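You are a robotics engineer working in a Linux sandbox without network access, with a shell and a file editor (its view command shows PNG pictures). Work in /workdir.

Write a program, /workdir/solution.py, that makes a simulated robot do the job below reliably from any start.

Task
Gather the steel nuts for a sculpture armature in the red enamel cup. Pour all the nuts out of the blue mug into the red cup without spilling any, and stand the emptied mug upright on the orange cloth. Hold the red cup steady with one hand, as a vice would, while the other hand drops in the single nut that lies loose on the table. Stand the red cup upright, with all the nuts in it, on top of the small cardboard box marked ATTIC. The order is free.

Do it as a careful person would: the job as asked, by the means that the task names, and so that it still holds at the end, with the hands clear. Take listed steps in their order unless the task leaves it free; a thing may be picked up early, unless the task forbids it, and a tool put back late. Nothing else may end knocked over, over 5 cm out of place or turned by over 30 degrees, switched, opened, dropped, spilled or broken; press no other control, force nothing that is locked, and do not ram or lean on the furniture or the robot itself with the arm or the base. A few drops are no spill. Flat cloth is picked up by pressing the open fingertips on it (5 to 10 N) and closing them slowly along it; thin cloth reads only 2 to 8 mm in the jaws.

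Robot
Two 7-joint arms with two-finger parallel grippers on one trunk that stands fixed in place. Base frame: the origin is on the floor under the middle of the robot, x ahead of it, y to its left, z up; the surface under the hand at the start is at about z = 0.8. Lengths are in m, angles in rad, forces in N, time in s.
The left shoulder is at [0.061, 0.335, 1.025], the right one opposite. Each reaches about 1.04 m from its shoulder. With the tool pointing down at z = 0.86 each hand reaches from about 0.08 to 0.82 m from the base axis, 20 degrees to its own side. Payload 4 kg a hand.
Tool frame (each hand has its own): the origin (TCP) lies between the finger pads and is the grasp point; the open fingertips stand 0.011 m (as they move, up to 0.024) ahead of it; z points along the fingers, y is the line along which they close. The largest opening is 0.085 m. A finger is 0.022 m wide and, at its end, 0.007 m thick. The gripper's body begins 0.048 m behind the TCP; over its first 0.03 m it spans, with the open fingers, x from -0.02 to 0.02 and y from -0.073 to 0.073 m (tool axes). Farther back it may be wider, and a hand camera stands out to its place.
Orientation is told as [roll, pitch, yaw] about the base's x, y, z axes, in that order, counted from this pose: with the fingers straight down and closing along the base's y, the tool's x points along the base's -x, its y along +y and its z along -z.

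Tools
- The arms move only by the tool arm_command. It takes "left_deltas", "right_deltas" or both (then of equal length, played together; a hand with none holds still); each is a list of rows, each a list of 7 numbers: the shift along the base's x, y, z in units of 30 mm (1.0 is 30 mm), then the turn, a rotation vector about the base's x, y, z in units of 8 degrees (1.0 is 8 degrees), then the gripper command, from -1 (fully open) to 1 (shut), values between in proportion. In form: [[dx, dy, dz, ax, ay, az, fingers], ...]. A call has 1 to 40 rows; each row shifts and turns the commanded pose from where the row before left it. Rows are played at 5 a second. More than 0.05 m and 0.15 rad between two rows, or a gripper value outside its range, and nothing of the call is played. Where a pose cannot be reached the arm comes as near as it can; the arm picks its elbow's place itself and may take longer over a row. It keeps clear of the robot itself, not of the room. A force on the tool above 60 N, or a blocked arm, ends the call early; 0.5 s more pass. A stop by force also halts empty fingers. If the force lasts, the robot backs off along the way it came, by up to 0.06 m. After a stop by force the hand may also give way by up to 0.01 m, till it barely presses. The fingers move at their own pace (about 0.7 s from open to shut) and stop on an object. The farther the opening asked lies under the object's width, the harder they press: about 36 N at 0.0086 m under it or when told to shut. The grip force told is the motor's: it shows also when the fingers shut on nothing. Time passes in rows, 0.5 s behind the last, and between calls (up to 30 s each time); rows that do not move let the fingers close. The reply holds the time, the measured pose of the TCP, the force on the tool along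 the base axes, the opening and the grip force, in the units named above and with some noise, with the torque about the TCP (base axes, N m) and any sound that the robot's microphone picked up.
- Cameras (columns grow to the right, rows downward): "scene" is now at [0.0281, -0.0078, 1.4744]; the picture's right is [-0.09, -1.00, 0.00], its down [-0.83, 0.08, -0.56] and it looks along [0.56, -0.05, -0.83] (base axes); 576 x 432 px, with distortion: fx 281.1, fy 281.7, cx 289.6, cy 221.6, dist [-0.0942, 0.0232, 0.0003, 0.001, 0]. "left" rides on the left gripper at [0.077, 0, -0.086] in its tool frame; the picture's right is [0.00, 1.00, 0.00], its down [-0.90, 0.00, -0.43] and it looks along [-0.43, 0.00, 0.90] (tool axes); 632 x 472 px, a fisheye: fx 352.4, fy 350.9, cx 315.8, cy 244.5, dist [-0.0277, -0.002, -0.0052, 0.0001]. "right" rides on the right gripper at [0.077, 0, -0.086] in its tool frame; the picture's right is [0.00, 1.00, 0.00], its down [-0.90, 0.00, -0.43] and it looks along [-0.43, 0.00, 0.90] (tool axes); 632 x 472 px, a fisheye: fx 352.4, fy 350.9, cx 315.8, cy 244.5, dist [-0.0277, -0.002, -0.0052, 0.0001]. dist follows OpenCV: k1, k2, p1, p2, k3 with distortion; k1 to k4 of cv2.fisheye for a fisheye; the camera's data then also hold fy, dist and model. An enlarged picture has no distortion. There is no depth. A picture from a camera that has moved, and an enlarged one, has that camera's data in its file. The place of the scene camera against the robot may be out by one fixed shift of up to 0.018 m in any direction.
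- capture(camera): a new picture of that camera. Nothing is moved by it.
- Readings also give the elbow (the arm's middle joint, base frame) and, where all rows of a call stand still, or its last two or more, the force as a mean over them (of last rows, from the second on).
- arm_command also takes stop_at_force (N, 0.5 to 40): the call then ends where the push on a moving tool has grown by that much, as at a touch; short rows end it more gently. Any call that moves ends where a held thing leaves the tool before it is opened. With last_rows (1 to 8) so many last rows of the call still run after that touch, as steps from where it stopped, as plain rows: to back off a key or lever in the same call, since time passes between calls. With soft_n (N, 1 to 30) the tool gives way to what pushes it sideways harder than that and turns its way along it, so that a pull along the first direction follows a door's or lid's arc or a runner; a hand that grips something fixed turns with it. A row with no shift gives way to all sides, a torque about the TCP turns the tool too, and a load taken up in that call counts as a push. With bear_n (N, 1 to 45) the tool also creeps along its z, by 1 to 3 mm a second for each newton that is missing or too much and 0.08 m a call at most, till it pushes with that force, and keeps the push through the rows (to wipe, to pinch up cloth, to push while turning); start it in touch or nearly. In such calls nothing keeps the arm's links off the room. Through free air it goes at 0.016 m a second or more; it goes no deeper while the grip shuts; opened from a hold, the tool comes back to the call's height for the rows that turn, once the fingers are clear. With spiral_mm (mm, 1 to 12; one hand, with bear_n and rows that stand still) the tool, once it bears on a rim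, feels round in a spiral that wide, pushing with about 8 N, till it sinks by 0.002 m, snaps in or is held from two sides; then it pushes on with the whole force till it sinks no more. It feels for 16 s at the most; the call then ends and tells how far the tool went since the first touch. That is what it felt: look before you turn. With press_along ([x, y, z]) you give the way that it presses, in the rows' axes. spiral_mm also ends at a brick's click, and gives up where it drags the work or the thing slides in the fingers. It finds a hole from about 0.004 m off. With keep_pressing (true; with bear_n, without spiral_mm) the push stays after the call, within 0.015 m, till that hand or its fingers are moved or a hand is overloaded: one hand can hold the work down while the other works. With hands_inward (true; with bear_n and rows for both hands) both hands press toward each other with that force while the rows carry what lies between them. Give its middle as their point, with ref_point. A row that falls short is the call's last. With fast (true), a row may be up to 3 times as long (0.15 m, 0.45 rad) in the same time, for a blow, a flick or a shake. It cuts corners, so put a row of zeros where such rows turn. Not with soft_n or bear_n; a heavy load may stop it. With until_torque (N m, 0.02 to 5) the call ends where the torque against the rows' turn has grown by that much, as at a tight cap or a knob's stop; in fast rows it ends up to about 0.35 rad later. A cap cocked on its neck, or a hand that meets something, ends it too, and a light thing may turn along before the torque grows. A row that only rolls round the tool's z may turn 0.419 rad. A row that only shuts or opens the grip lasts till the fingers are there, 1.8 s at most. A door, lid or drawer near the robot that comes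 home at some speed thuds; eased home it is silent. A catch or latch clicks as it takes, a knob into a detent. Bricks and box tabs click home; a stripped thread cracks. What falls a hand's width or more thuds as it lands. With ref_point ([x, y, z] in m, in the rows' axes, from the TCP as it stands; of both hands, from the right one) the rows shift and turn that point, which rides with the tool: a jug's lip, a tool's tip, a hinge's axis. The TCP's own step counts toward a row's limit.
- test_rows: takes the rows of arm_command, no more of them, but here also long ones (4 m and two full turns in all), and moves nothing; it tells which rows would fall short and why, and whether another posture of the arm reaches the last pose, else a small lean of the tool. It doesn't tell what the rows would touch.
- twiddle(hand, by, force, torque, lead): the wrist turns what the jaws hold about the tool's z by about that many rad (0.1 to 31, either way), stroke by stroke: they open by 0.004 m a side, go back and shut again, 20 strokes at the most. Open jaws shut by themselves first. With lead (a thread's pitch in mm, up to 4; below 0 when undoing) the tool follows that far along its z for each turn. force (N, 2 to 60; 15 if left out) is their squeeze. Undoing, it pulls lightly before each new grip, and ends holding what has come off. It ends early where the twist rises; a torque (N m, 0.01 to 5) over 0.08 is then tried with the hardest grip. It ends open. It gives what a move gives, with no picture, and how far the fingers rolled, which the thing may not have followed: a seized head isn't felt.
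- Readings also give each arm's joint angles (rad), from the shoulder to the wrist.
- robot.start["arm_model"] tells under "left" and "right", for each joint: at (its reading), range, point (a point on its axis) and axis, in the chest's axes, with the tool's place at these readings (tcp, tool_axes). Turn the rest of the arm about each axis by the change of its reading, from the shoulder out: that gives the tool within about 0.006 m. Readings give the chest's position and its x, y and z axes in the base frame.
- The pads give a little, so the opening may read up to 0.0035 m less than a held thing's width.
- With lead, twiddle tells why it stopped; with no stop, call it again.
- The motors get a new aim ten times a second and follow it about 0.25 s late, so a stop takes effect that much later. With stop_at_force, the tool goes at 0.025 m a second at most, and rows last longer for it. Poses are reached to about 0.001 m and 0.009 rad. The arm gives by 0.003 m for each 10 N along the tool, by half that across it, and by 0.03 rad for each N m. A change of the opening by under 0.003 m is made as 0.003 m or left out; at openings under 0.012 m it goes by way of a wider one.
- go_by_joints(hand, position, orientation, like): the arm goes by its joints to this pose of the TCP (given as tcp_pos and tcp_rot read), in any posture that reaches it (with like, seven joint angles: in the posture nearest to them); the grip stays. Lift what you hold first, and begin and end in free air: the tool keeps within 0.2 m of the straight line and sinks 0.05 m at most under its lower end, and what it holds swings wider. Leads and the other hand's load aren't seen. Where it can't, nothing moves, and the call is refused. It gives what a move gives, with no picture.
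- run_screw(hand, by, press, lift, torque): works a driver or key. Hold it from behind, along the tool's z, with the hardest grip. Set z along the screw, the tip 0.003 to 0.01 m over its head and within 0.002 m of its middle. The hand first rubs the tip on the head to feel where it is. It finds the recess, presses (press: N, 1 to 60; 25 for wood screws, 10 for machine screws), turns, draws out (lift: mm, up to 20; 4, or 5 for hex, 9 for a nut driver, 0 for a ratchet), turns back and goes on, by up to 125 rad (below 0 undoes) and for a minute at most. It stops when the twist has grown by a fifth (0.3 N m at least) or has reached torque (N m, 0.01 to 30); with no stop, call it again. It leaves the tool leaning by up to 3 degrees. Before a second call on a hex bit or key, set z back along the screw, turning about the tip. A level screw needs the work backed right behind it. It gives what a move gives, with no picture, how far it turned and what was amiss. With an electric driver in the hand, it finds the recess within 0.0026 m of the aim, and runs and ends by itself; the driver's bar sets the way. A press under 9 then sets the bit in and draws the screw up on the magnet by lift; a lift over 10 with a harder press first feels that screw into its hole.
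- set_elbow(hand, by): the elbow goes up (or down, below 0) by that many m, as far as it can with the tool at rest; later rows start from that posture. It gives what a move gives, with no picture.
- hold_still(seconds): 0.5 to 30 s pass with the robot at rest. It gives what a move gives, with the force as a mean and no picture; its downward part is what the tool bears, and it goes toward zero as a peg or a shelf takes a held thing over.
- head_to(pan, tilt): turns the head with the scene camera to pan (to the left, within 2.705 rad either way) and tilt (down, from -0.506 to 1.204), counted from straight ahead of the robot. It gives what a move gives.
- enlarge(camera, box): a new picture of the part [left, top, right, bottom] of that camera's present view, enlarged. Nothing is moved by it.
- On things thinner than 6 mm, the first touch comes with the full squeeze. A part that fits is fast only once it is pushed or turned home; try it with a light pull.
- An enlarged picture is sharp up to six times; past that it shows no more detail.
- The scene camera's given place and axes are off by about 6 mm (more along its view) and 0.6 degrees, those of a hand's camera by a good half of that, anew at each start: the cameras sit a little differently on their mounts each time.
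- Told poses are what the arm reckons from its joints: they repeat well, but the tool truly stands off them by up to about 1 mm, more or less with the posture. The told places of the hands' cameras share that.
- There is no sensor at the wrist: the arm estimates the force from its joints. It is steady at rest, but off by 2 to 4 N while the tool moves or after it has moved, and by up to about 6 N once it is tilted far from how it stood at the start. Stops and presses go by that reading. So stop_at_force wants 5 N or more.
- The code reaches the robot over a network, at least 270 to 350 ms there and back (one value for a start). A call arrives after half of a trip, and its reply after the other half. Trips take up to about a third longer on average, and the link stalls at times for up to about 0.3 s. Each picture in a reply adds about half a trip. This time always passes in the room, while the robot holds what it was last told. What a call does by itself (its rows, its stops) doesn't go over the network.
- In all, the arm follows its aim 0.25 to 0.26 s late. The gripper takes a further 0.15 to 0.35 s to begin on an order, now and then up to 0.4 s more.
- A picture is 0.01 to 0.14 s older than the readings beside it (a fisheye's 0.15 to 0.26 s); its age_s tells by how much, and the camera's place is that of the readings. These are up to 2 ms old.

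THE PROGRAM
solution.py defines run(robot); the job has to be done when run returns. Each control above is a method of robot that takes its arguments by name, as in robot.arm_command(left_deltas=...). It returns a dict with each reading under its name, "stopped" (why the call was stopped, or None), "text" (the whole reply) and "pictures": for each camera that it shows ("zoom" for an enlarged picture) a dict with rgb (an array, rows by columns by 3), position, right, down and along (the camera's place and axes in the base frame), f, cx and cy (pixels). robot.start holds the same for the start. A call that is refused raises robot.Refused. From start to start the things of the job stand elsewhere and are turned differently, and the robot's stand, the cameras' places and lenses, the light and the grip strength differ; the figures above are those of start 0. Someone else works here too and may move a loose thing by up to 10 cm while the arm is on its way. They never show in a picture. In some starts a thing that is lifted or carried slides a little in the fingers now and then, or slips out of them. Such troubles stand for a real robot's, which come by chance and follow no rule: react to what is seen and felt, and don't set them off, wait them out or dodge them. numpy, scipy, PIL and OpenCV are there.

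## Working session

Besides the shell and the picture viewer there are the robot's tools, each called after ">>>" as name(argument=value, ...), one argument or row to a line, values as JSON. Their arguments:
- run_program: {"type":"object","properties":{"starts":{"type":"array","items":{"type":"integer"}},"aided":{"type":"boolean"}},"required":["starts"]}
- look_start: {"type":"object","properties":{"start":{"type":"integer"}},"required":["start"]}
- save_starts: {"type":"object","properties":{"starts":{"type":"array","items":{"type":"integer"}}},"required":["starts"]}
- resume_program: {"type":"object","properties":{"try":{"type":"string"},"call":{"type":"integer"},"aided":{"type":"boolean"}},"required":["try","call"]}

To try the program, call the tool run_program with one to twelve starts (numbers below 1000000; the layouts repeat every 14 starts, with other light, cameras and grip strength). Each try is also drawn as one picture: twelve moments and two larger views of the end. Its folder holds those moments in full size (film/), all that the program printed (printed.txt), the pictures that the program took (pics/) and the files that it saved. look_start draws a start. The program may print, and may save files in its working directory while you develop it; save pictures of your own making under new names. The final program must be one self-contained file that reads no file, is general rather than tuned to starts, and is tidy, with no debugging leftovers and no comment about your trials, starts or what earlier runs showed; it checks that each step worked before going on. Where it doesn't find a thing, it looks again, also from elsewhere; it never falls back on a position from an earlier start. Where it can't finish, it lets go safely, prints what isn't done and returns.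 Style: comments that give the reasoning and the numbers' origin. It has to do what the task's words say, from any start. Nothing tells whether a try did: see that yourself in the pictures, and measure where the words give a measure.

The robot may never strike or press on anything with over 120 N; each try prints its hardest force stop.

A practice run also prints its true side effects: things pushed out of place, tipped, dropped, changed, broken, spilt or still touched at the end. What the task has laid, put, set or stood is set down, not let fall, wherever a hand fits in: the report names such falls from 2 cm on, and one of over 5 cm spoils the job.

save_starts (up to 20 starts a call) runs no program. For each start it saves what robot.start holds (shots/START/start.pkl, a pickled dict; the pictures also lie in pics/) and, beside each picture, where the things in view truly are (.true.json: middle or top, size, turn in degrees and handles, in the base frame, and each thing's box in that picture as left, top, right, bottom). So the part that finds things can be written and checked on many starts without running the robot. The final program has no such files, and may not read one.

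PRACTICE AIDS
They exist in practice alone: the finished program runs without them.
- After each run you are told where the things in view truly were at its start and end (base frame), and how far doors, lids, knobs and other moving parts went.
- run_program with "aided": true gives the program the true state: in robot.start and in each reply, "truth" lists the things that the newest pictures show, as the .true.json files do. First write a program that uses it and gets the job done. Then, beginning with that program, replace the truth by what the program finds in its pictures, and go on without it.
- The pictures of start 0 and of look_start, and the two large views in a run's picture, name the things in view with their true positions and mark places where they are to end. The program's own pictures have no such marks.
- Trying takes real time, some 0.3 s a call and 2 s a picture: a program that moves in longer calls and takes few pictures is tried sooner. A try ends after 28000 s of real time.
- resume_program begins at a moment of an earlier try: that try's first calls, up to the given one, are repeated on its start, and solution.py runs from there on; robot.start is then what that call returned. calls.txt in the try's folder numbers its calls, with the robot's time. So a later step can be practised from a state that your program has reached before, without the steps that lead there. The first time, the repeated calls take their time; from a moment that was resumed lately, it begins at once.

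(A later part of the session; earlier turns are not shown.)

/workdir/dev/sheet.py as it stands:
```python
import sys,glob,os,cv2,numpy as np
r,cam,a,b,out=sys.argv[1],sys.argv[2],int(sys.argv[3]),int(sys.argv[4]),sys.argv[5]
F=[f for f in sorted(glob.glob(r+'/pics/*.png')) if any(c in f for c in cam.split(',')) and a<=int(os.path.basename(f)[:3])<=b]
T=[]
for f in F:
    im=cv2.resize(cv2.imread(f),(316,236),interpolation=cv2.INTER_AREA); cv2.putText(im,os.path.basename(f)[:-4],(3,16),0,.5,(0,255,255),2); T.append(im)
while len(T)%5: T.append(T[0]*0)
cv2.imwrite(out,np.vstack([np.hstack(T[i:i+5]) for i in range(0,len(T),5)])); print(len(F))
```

View /workdir/dev/s130.png

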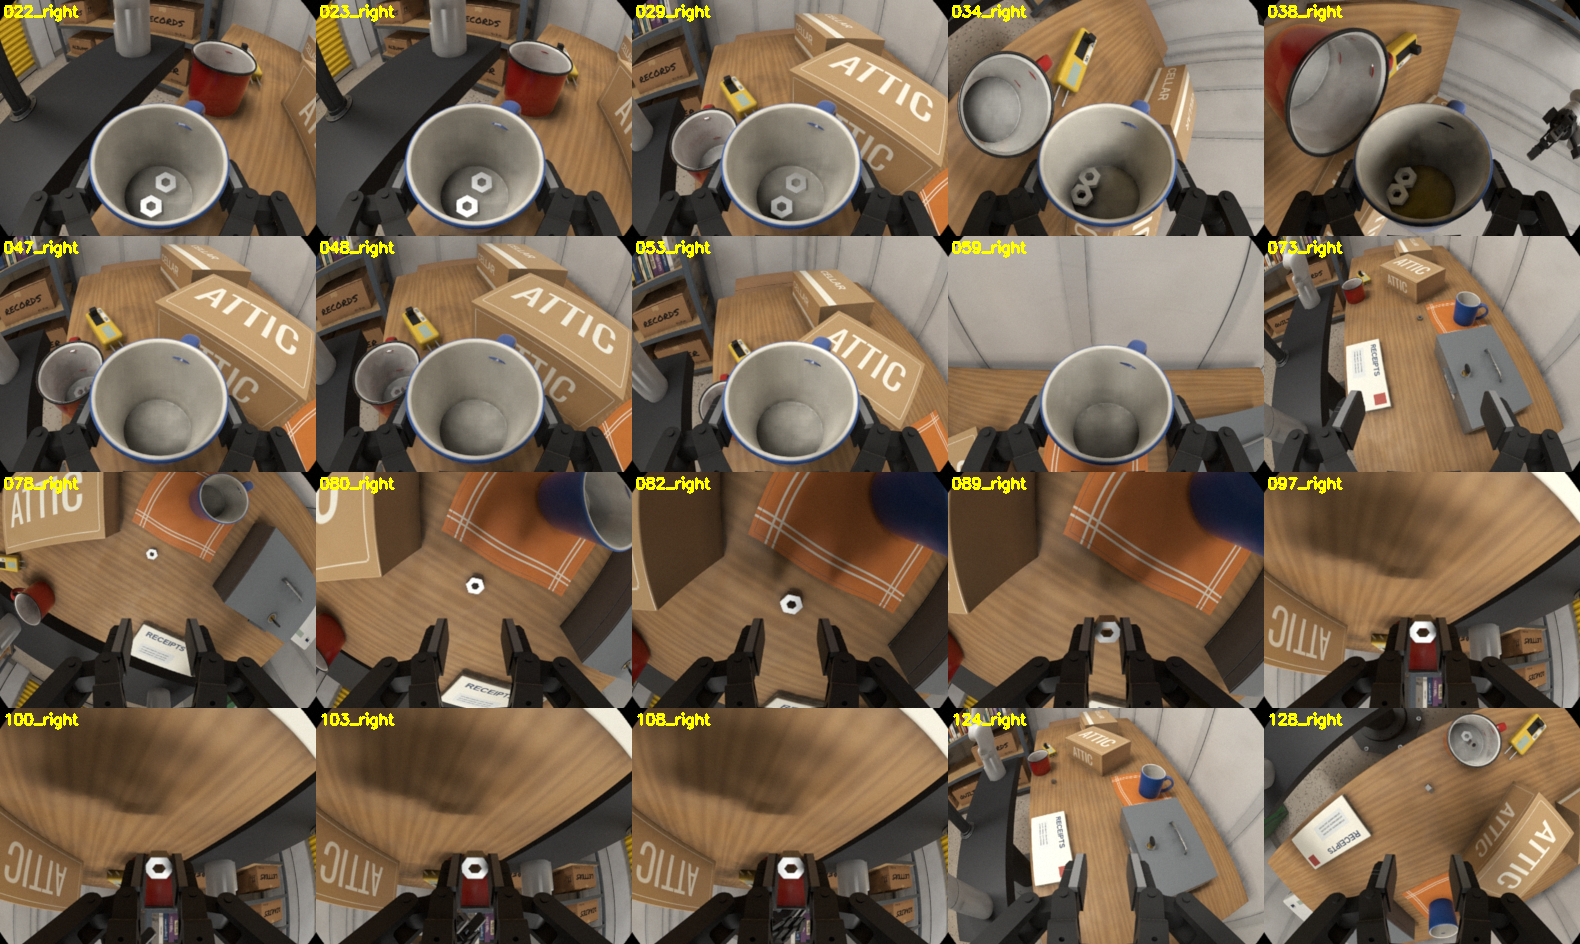

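View /workdir/dev/s135.png

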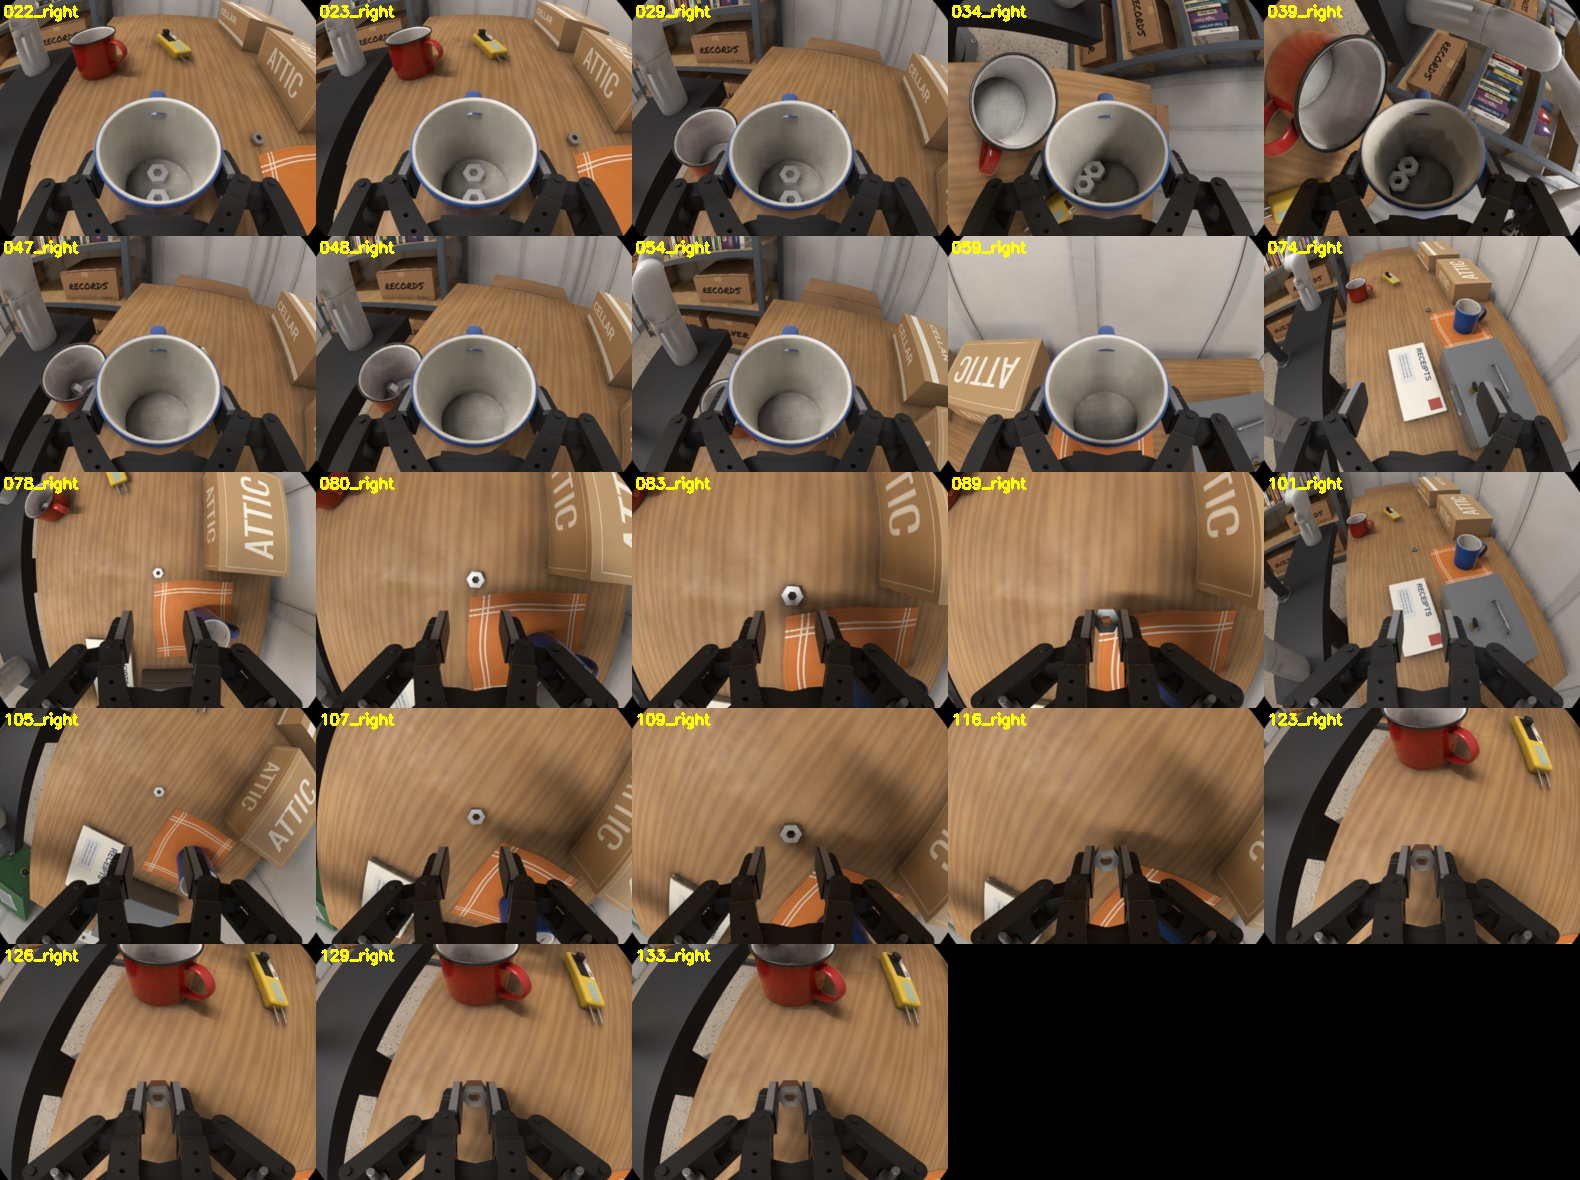

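View /workdir/dev/s137.png

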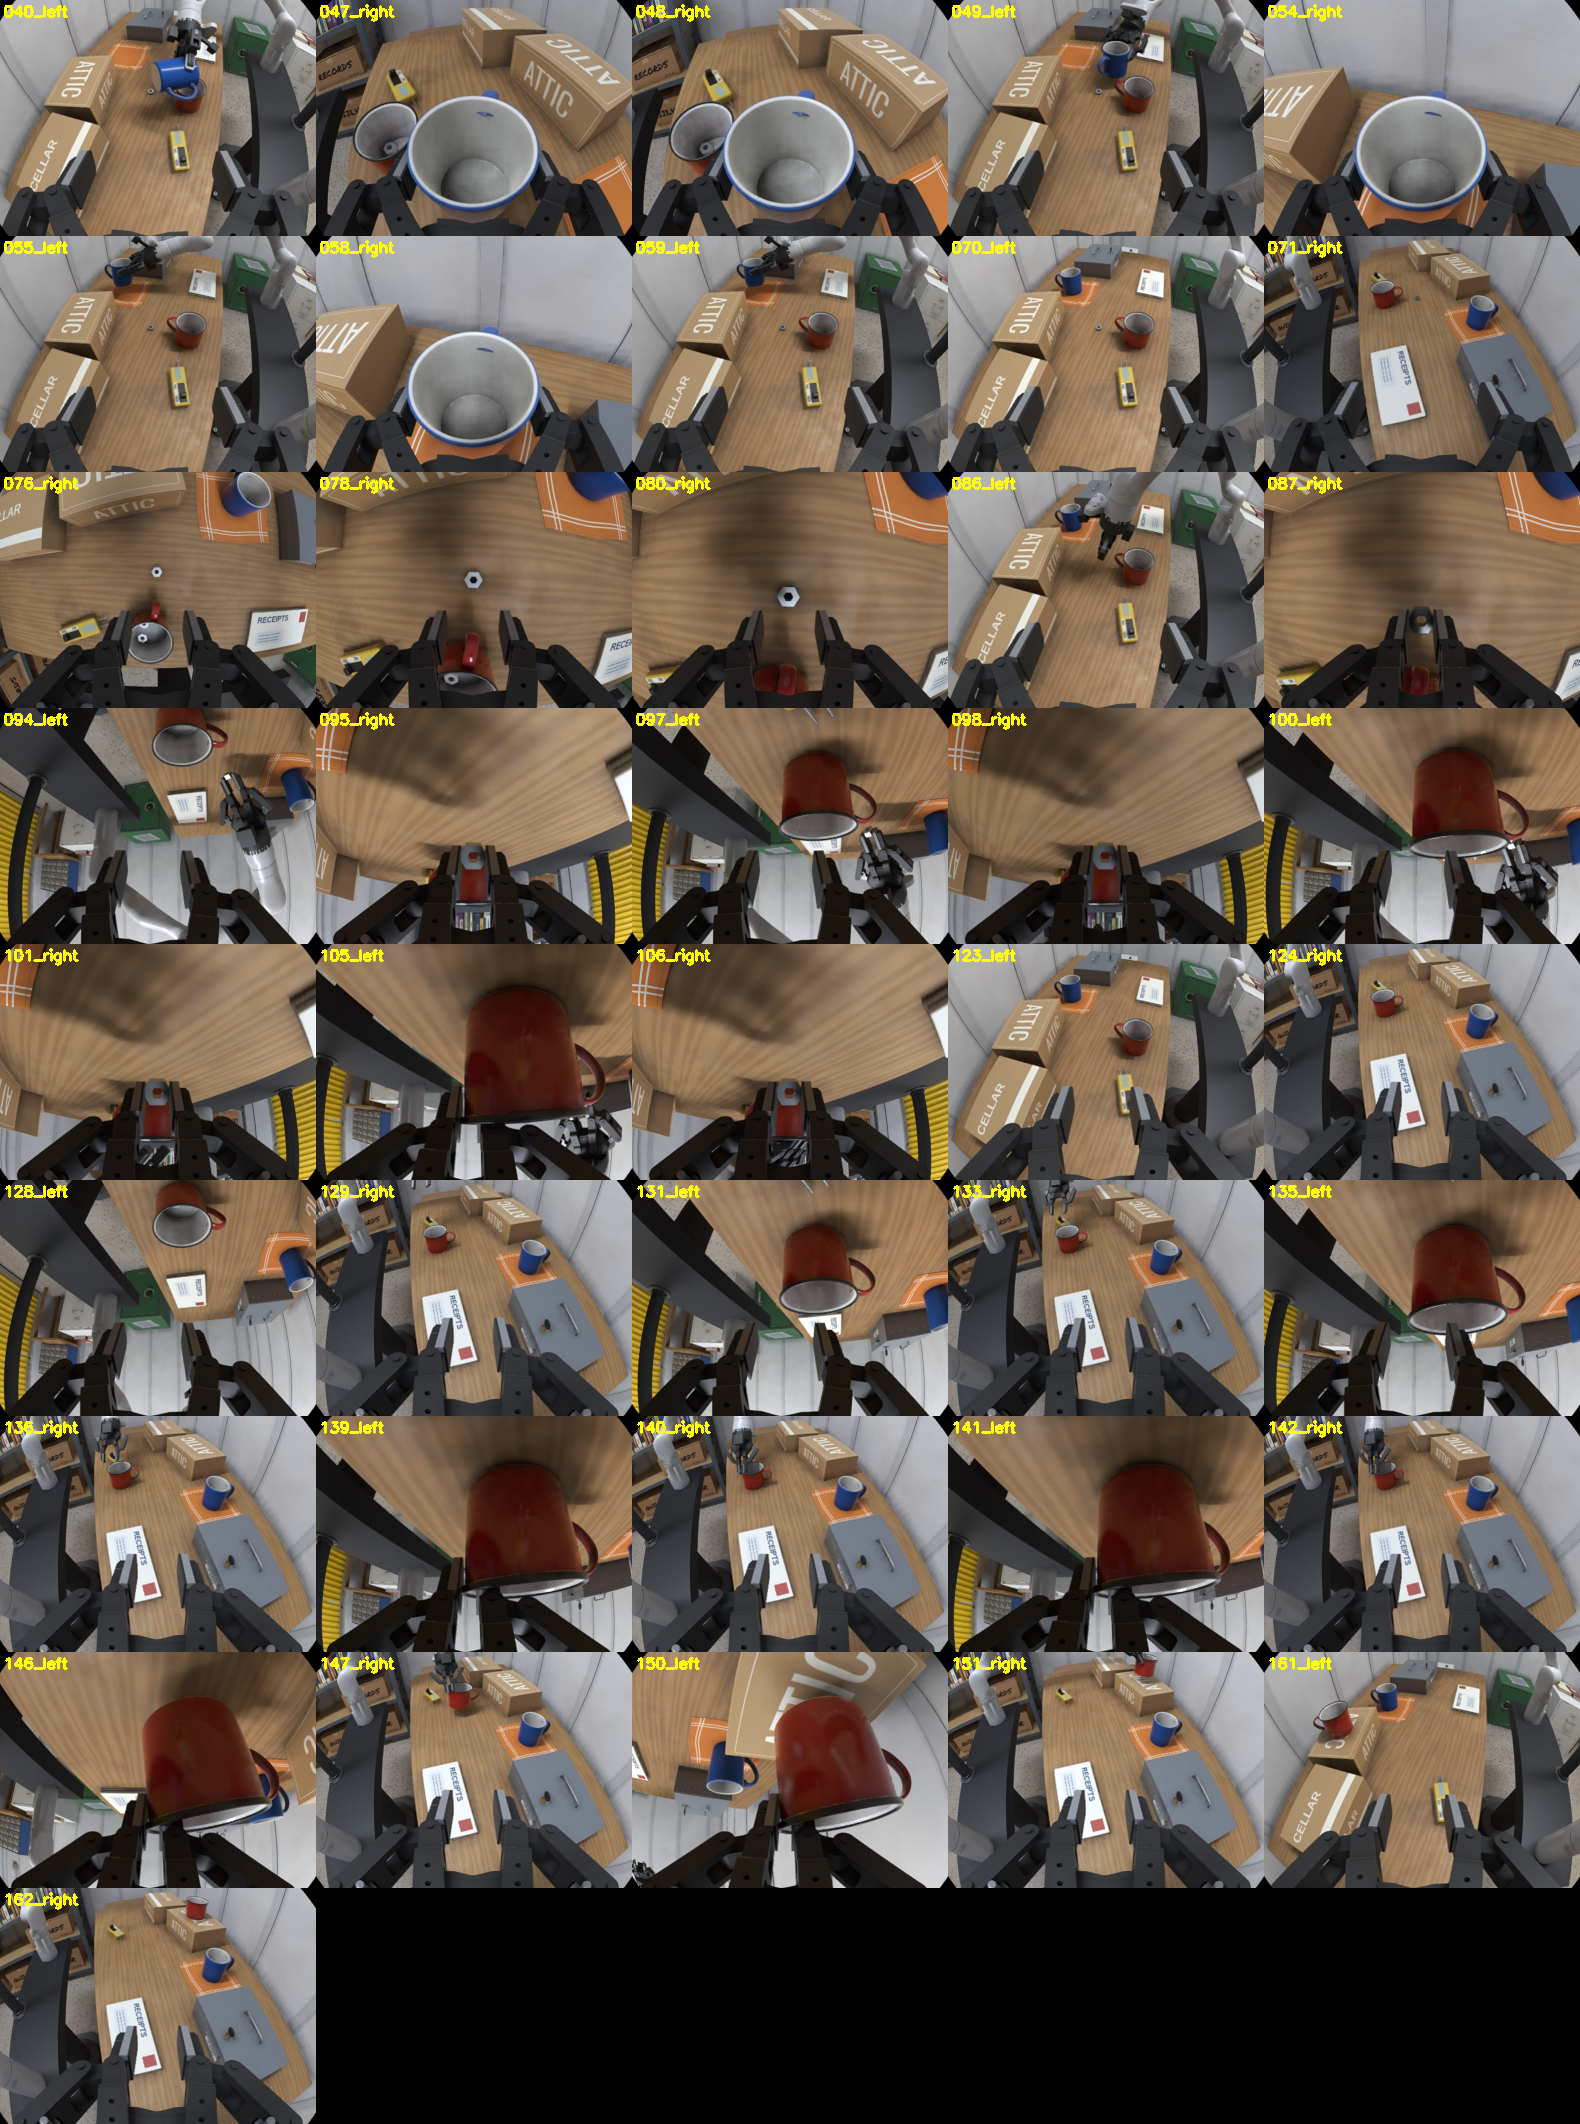

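```bash
cd /workdir && python3 dev/sheet.py runs/015_start128 right 66 125 dev/s128.png; python3 dev/sheet.py runs/015_start131 right 66 125 dev/s131.png; python3 dev/sheet.py runs/015_start130 right 120 185 dev/s130.png; python3 -c "
import cv2,numpy as np
cv2.imwrite('/workdir/dev/s3.png',np.vstack([cv2.imread('/workdir/dev/s%d.png'%s) for s in (128,131)]))"
python3 -m py_compile solution.py && echo compiled; grep -n -i "open(\|truth\|imwrite\|pickle\|time.sleep\|start [0-9]\|trial\|earlier run" solution.py; wc -l solution.py
```

```text
13
12
13
compiled
1499 solution.py
```

View /workdir/dev/s3.png

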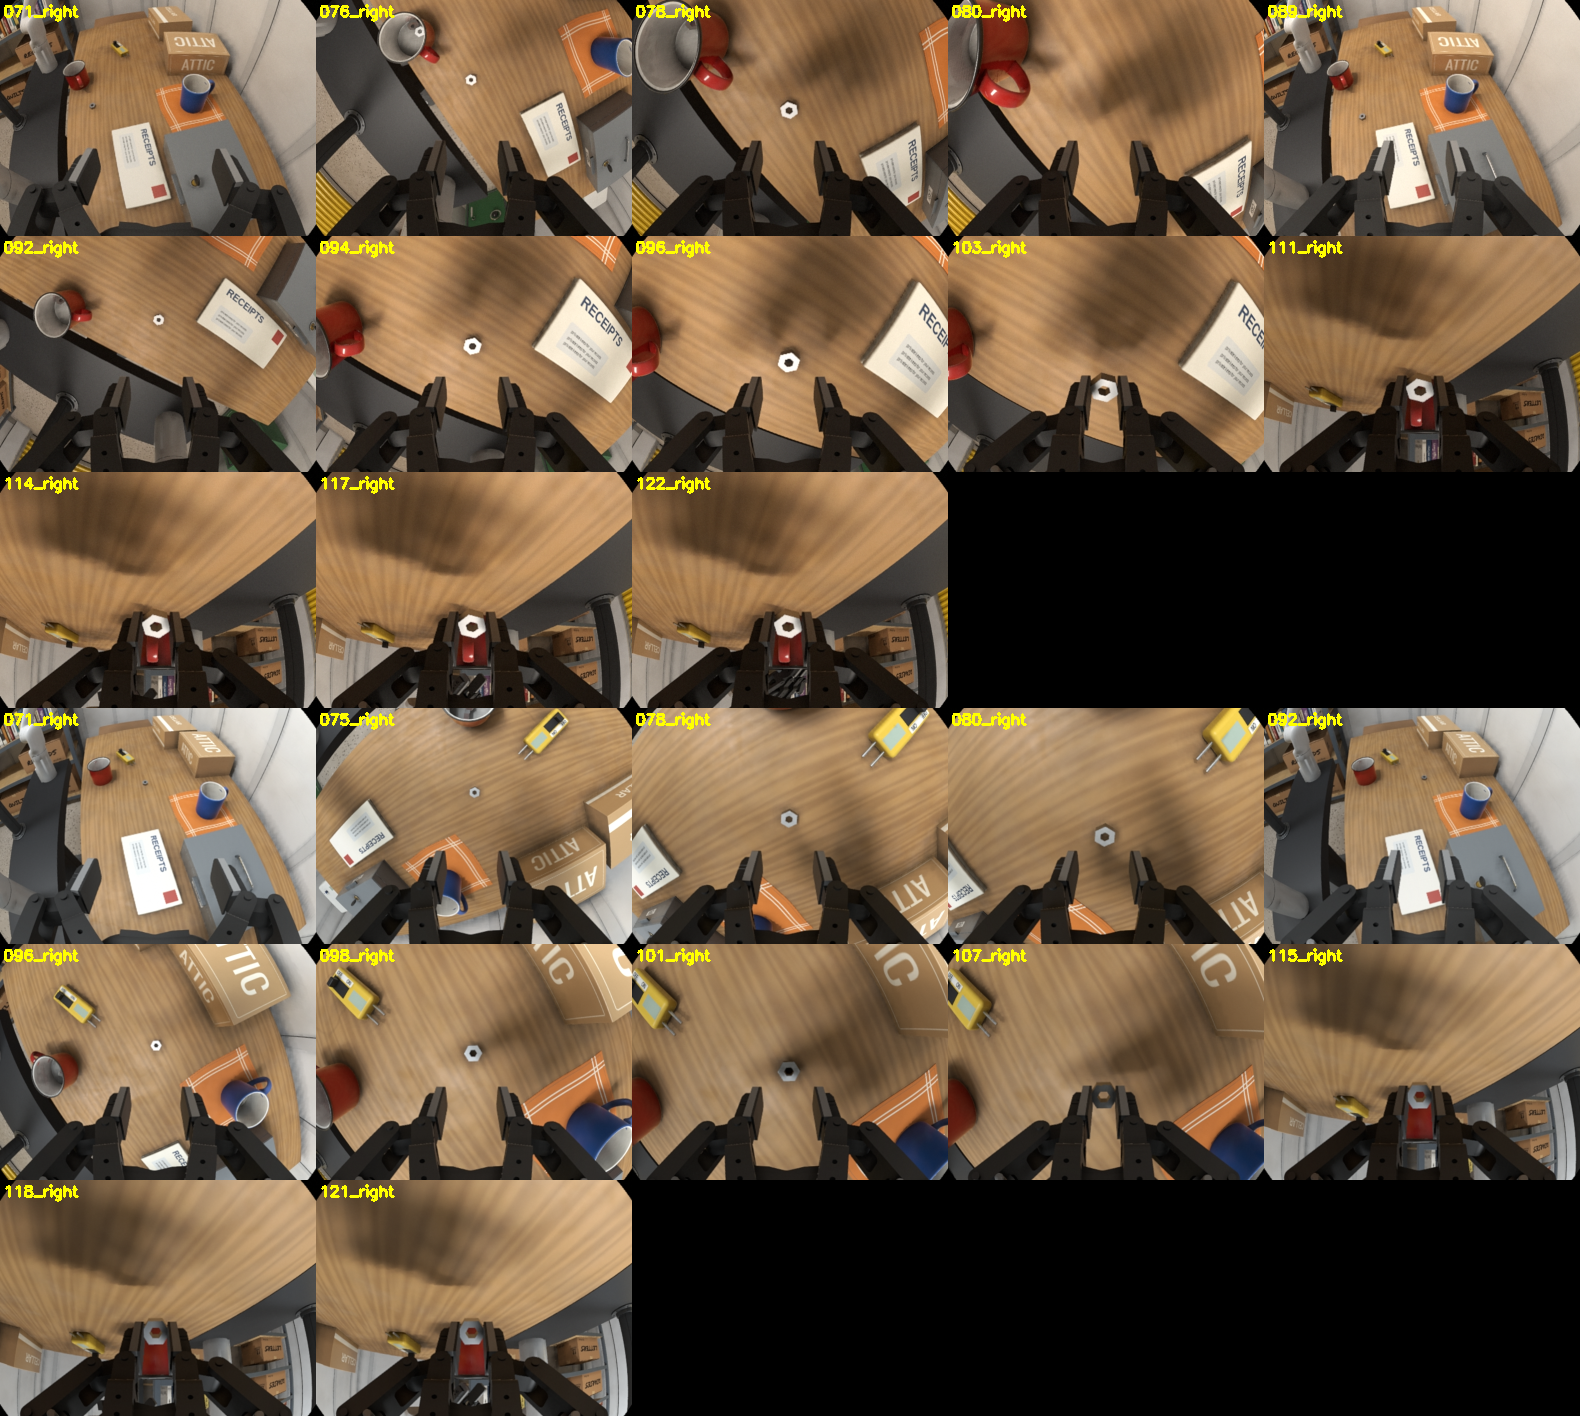

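View /workdir/dev/s130.png

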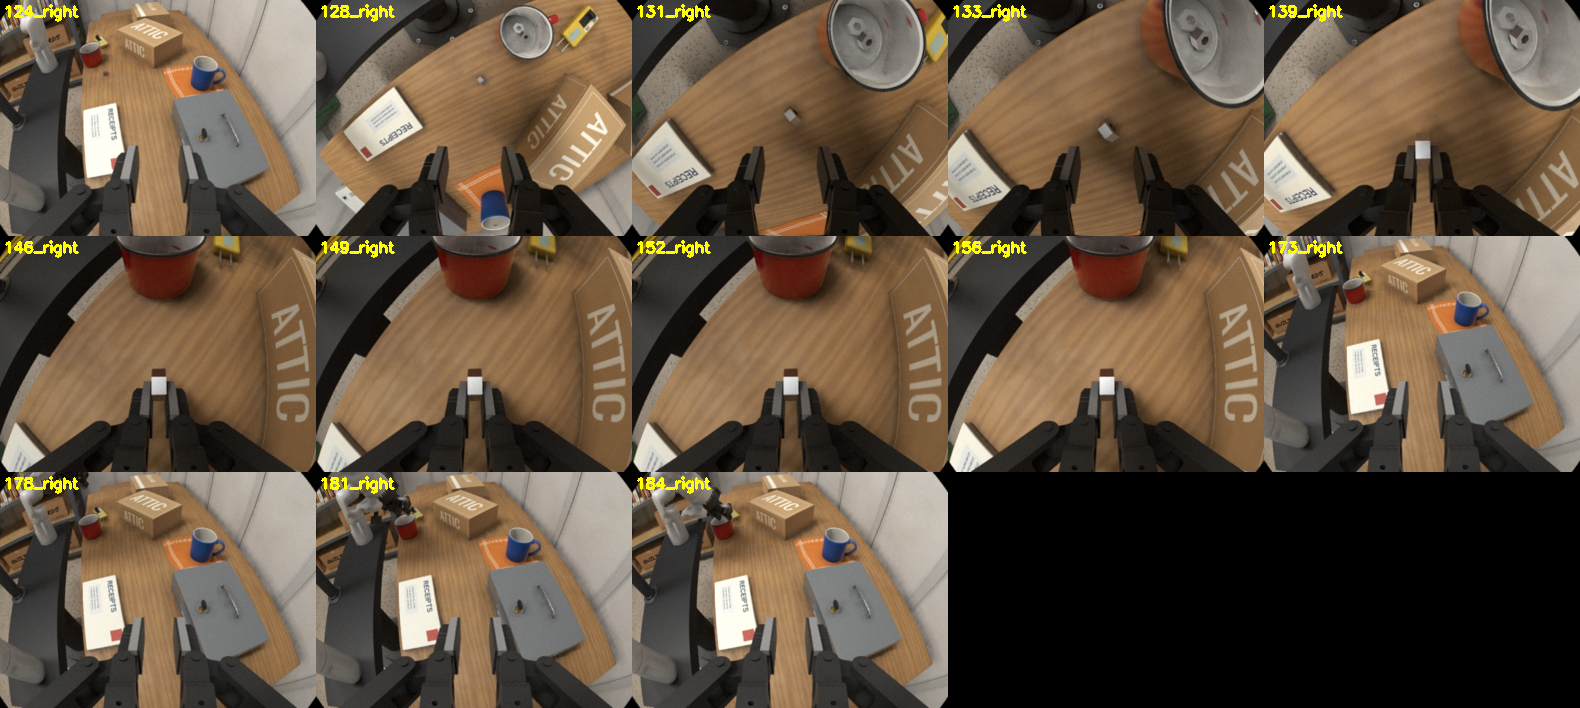

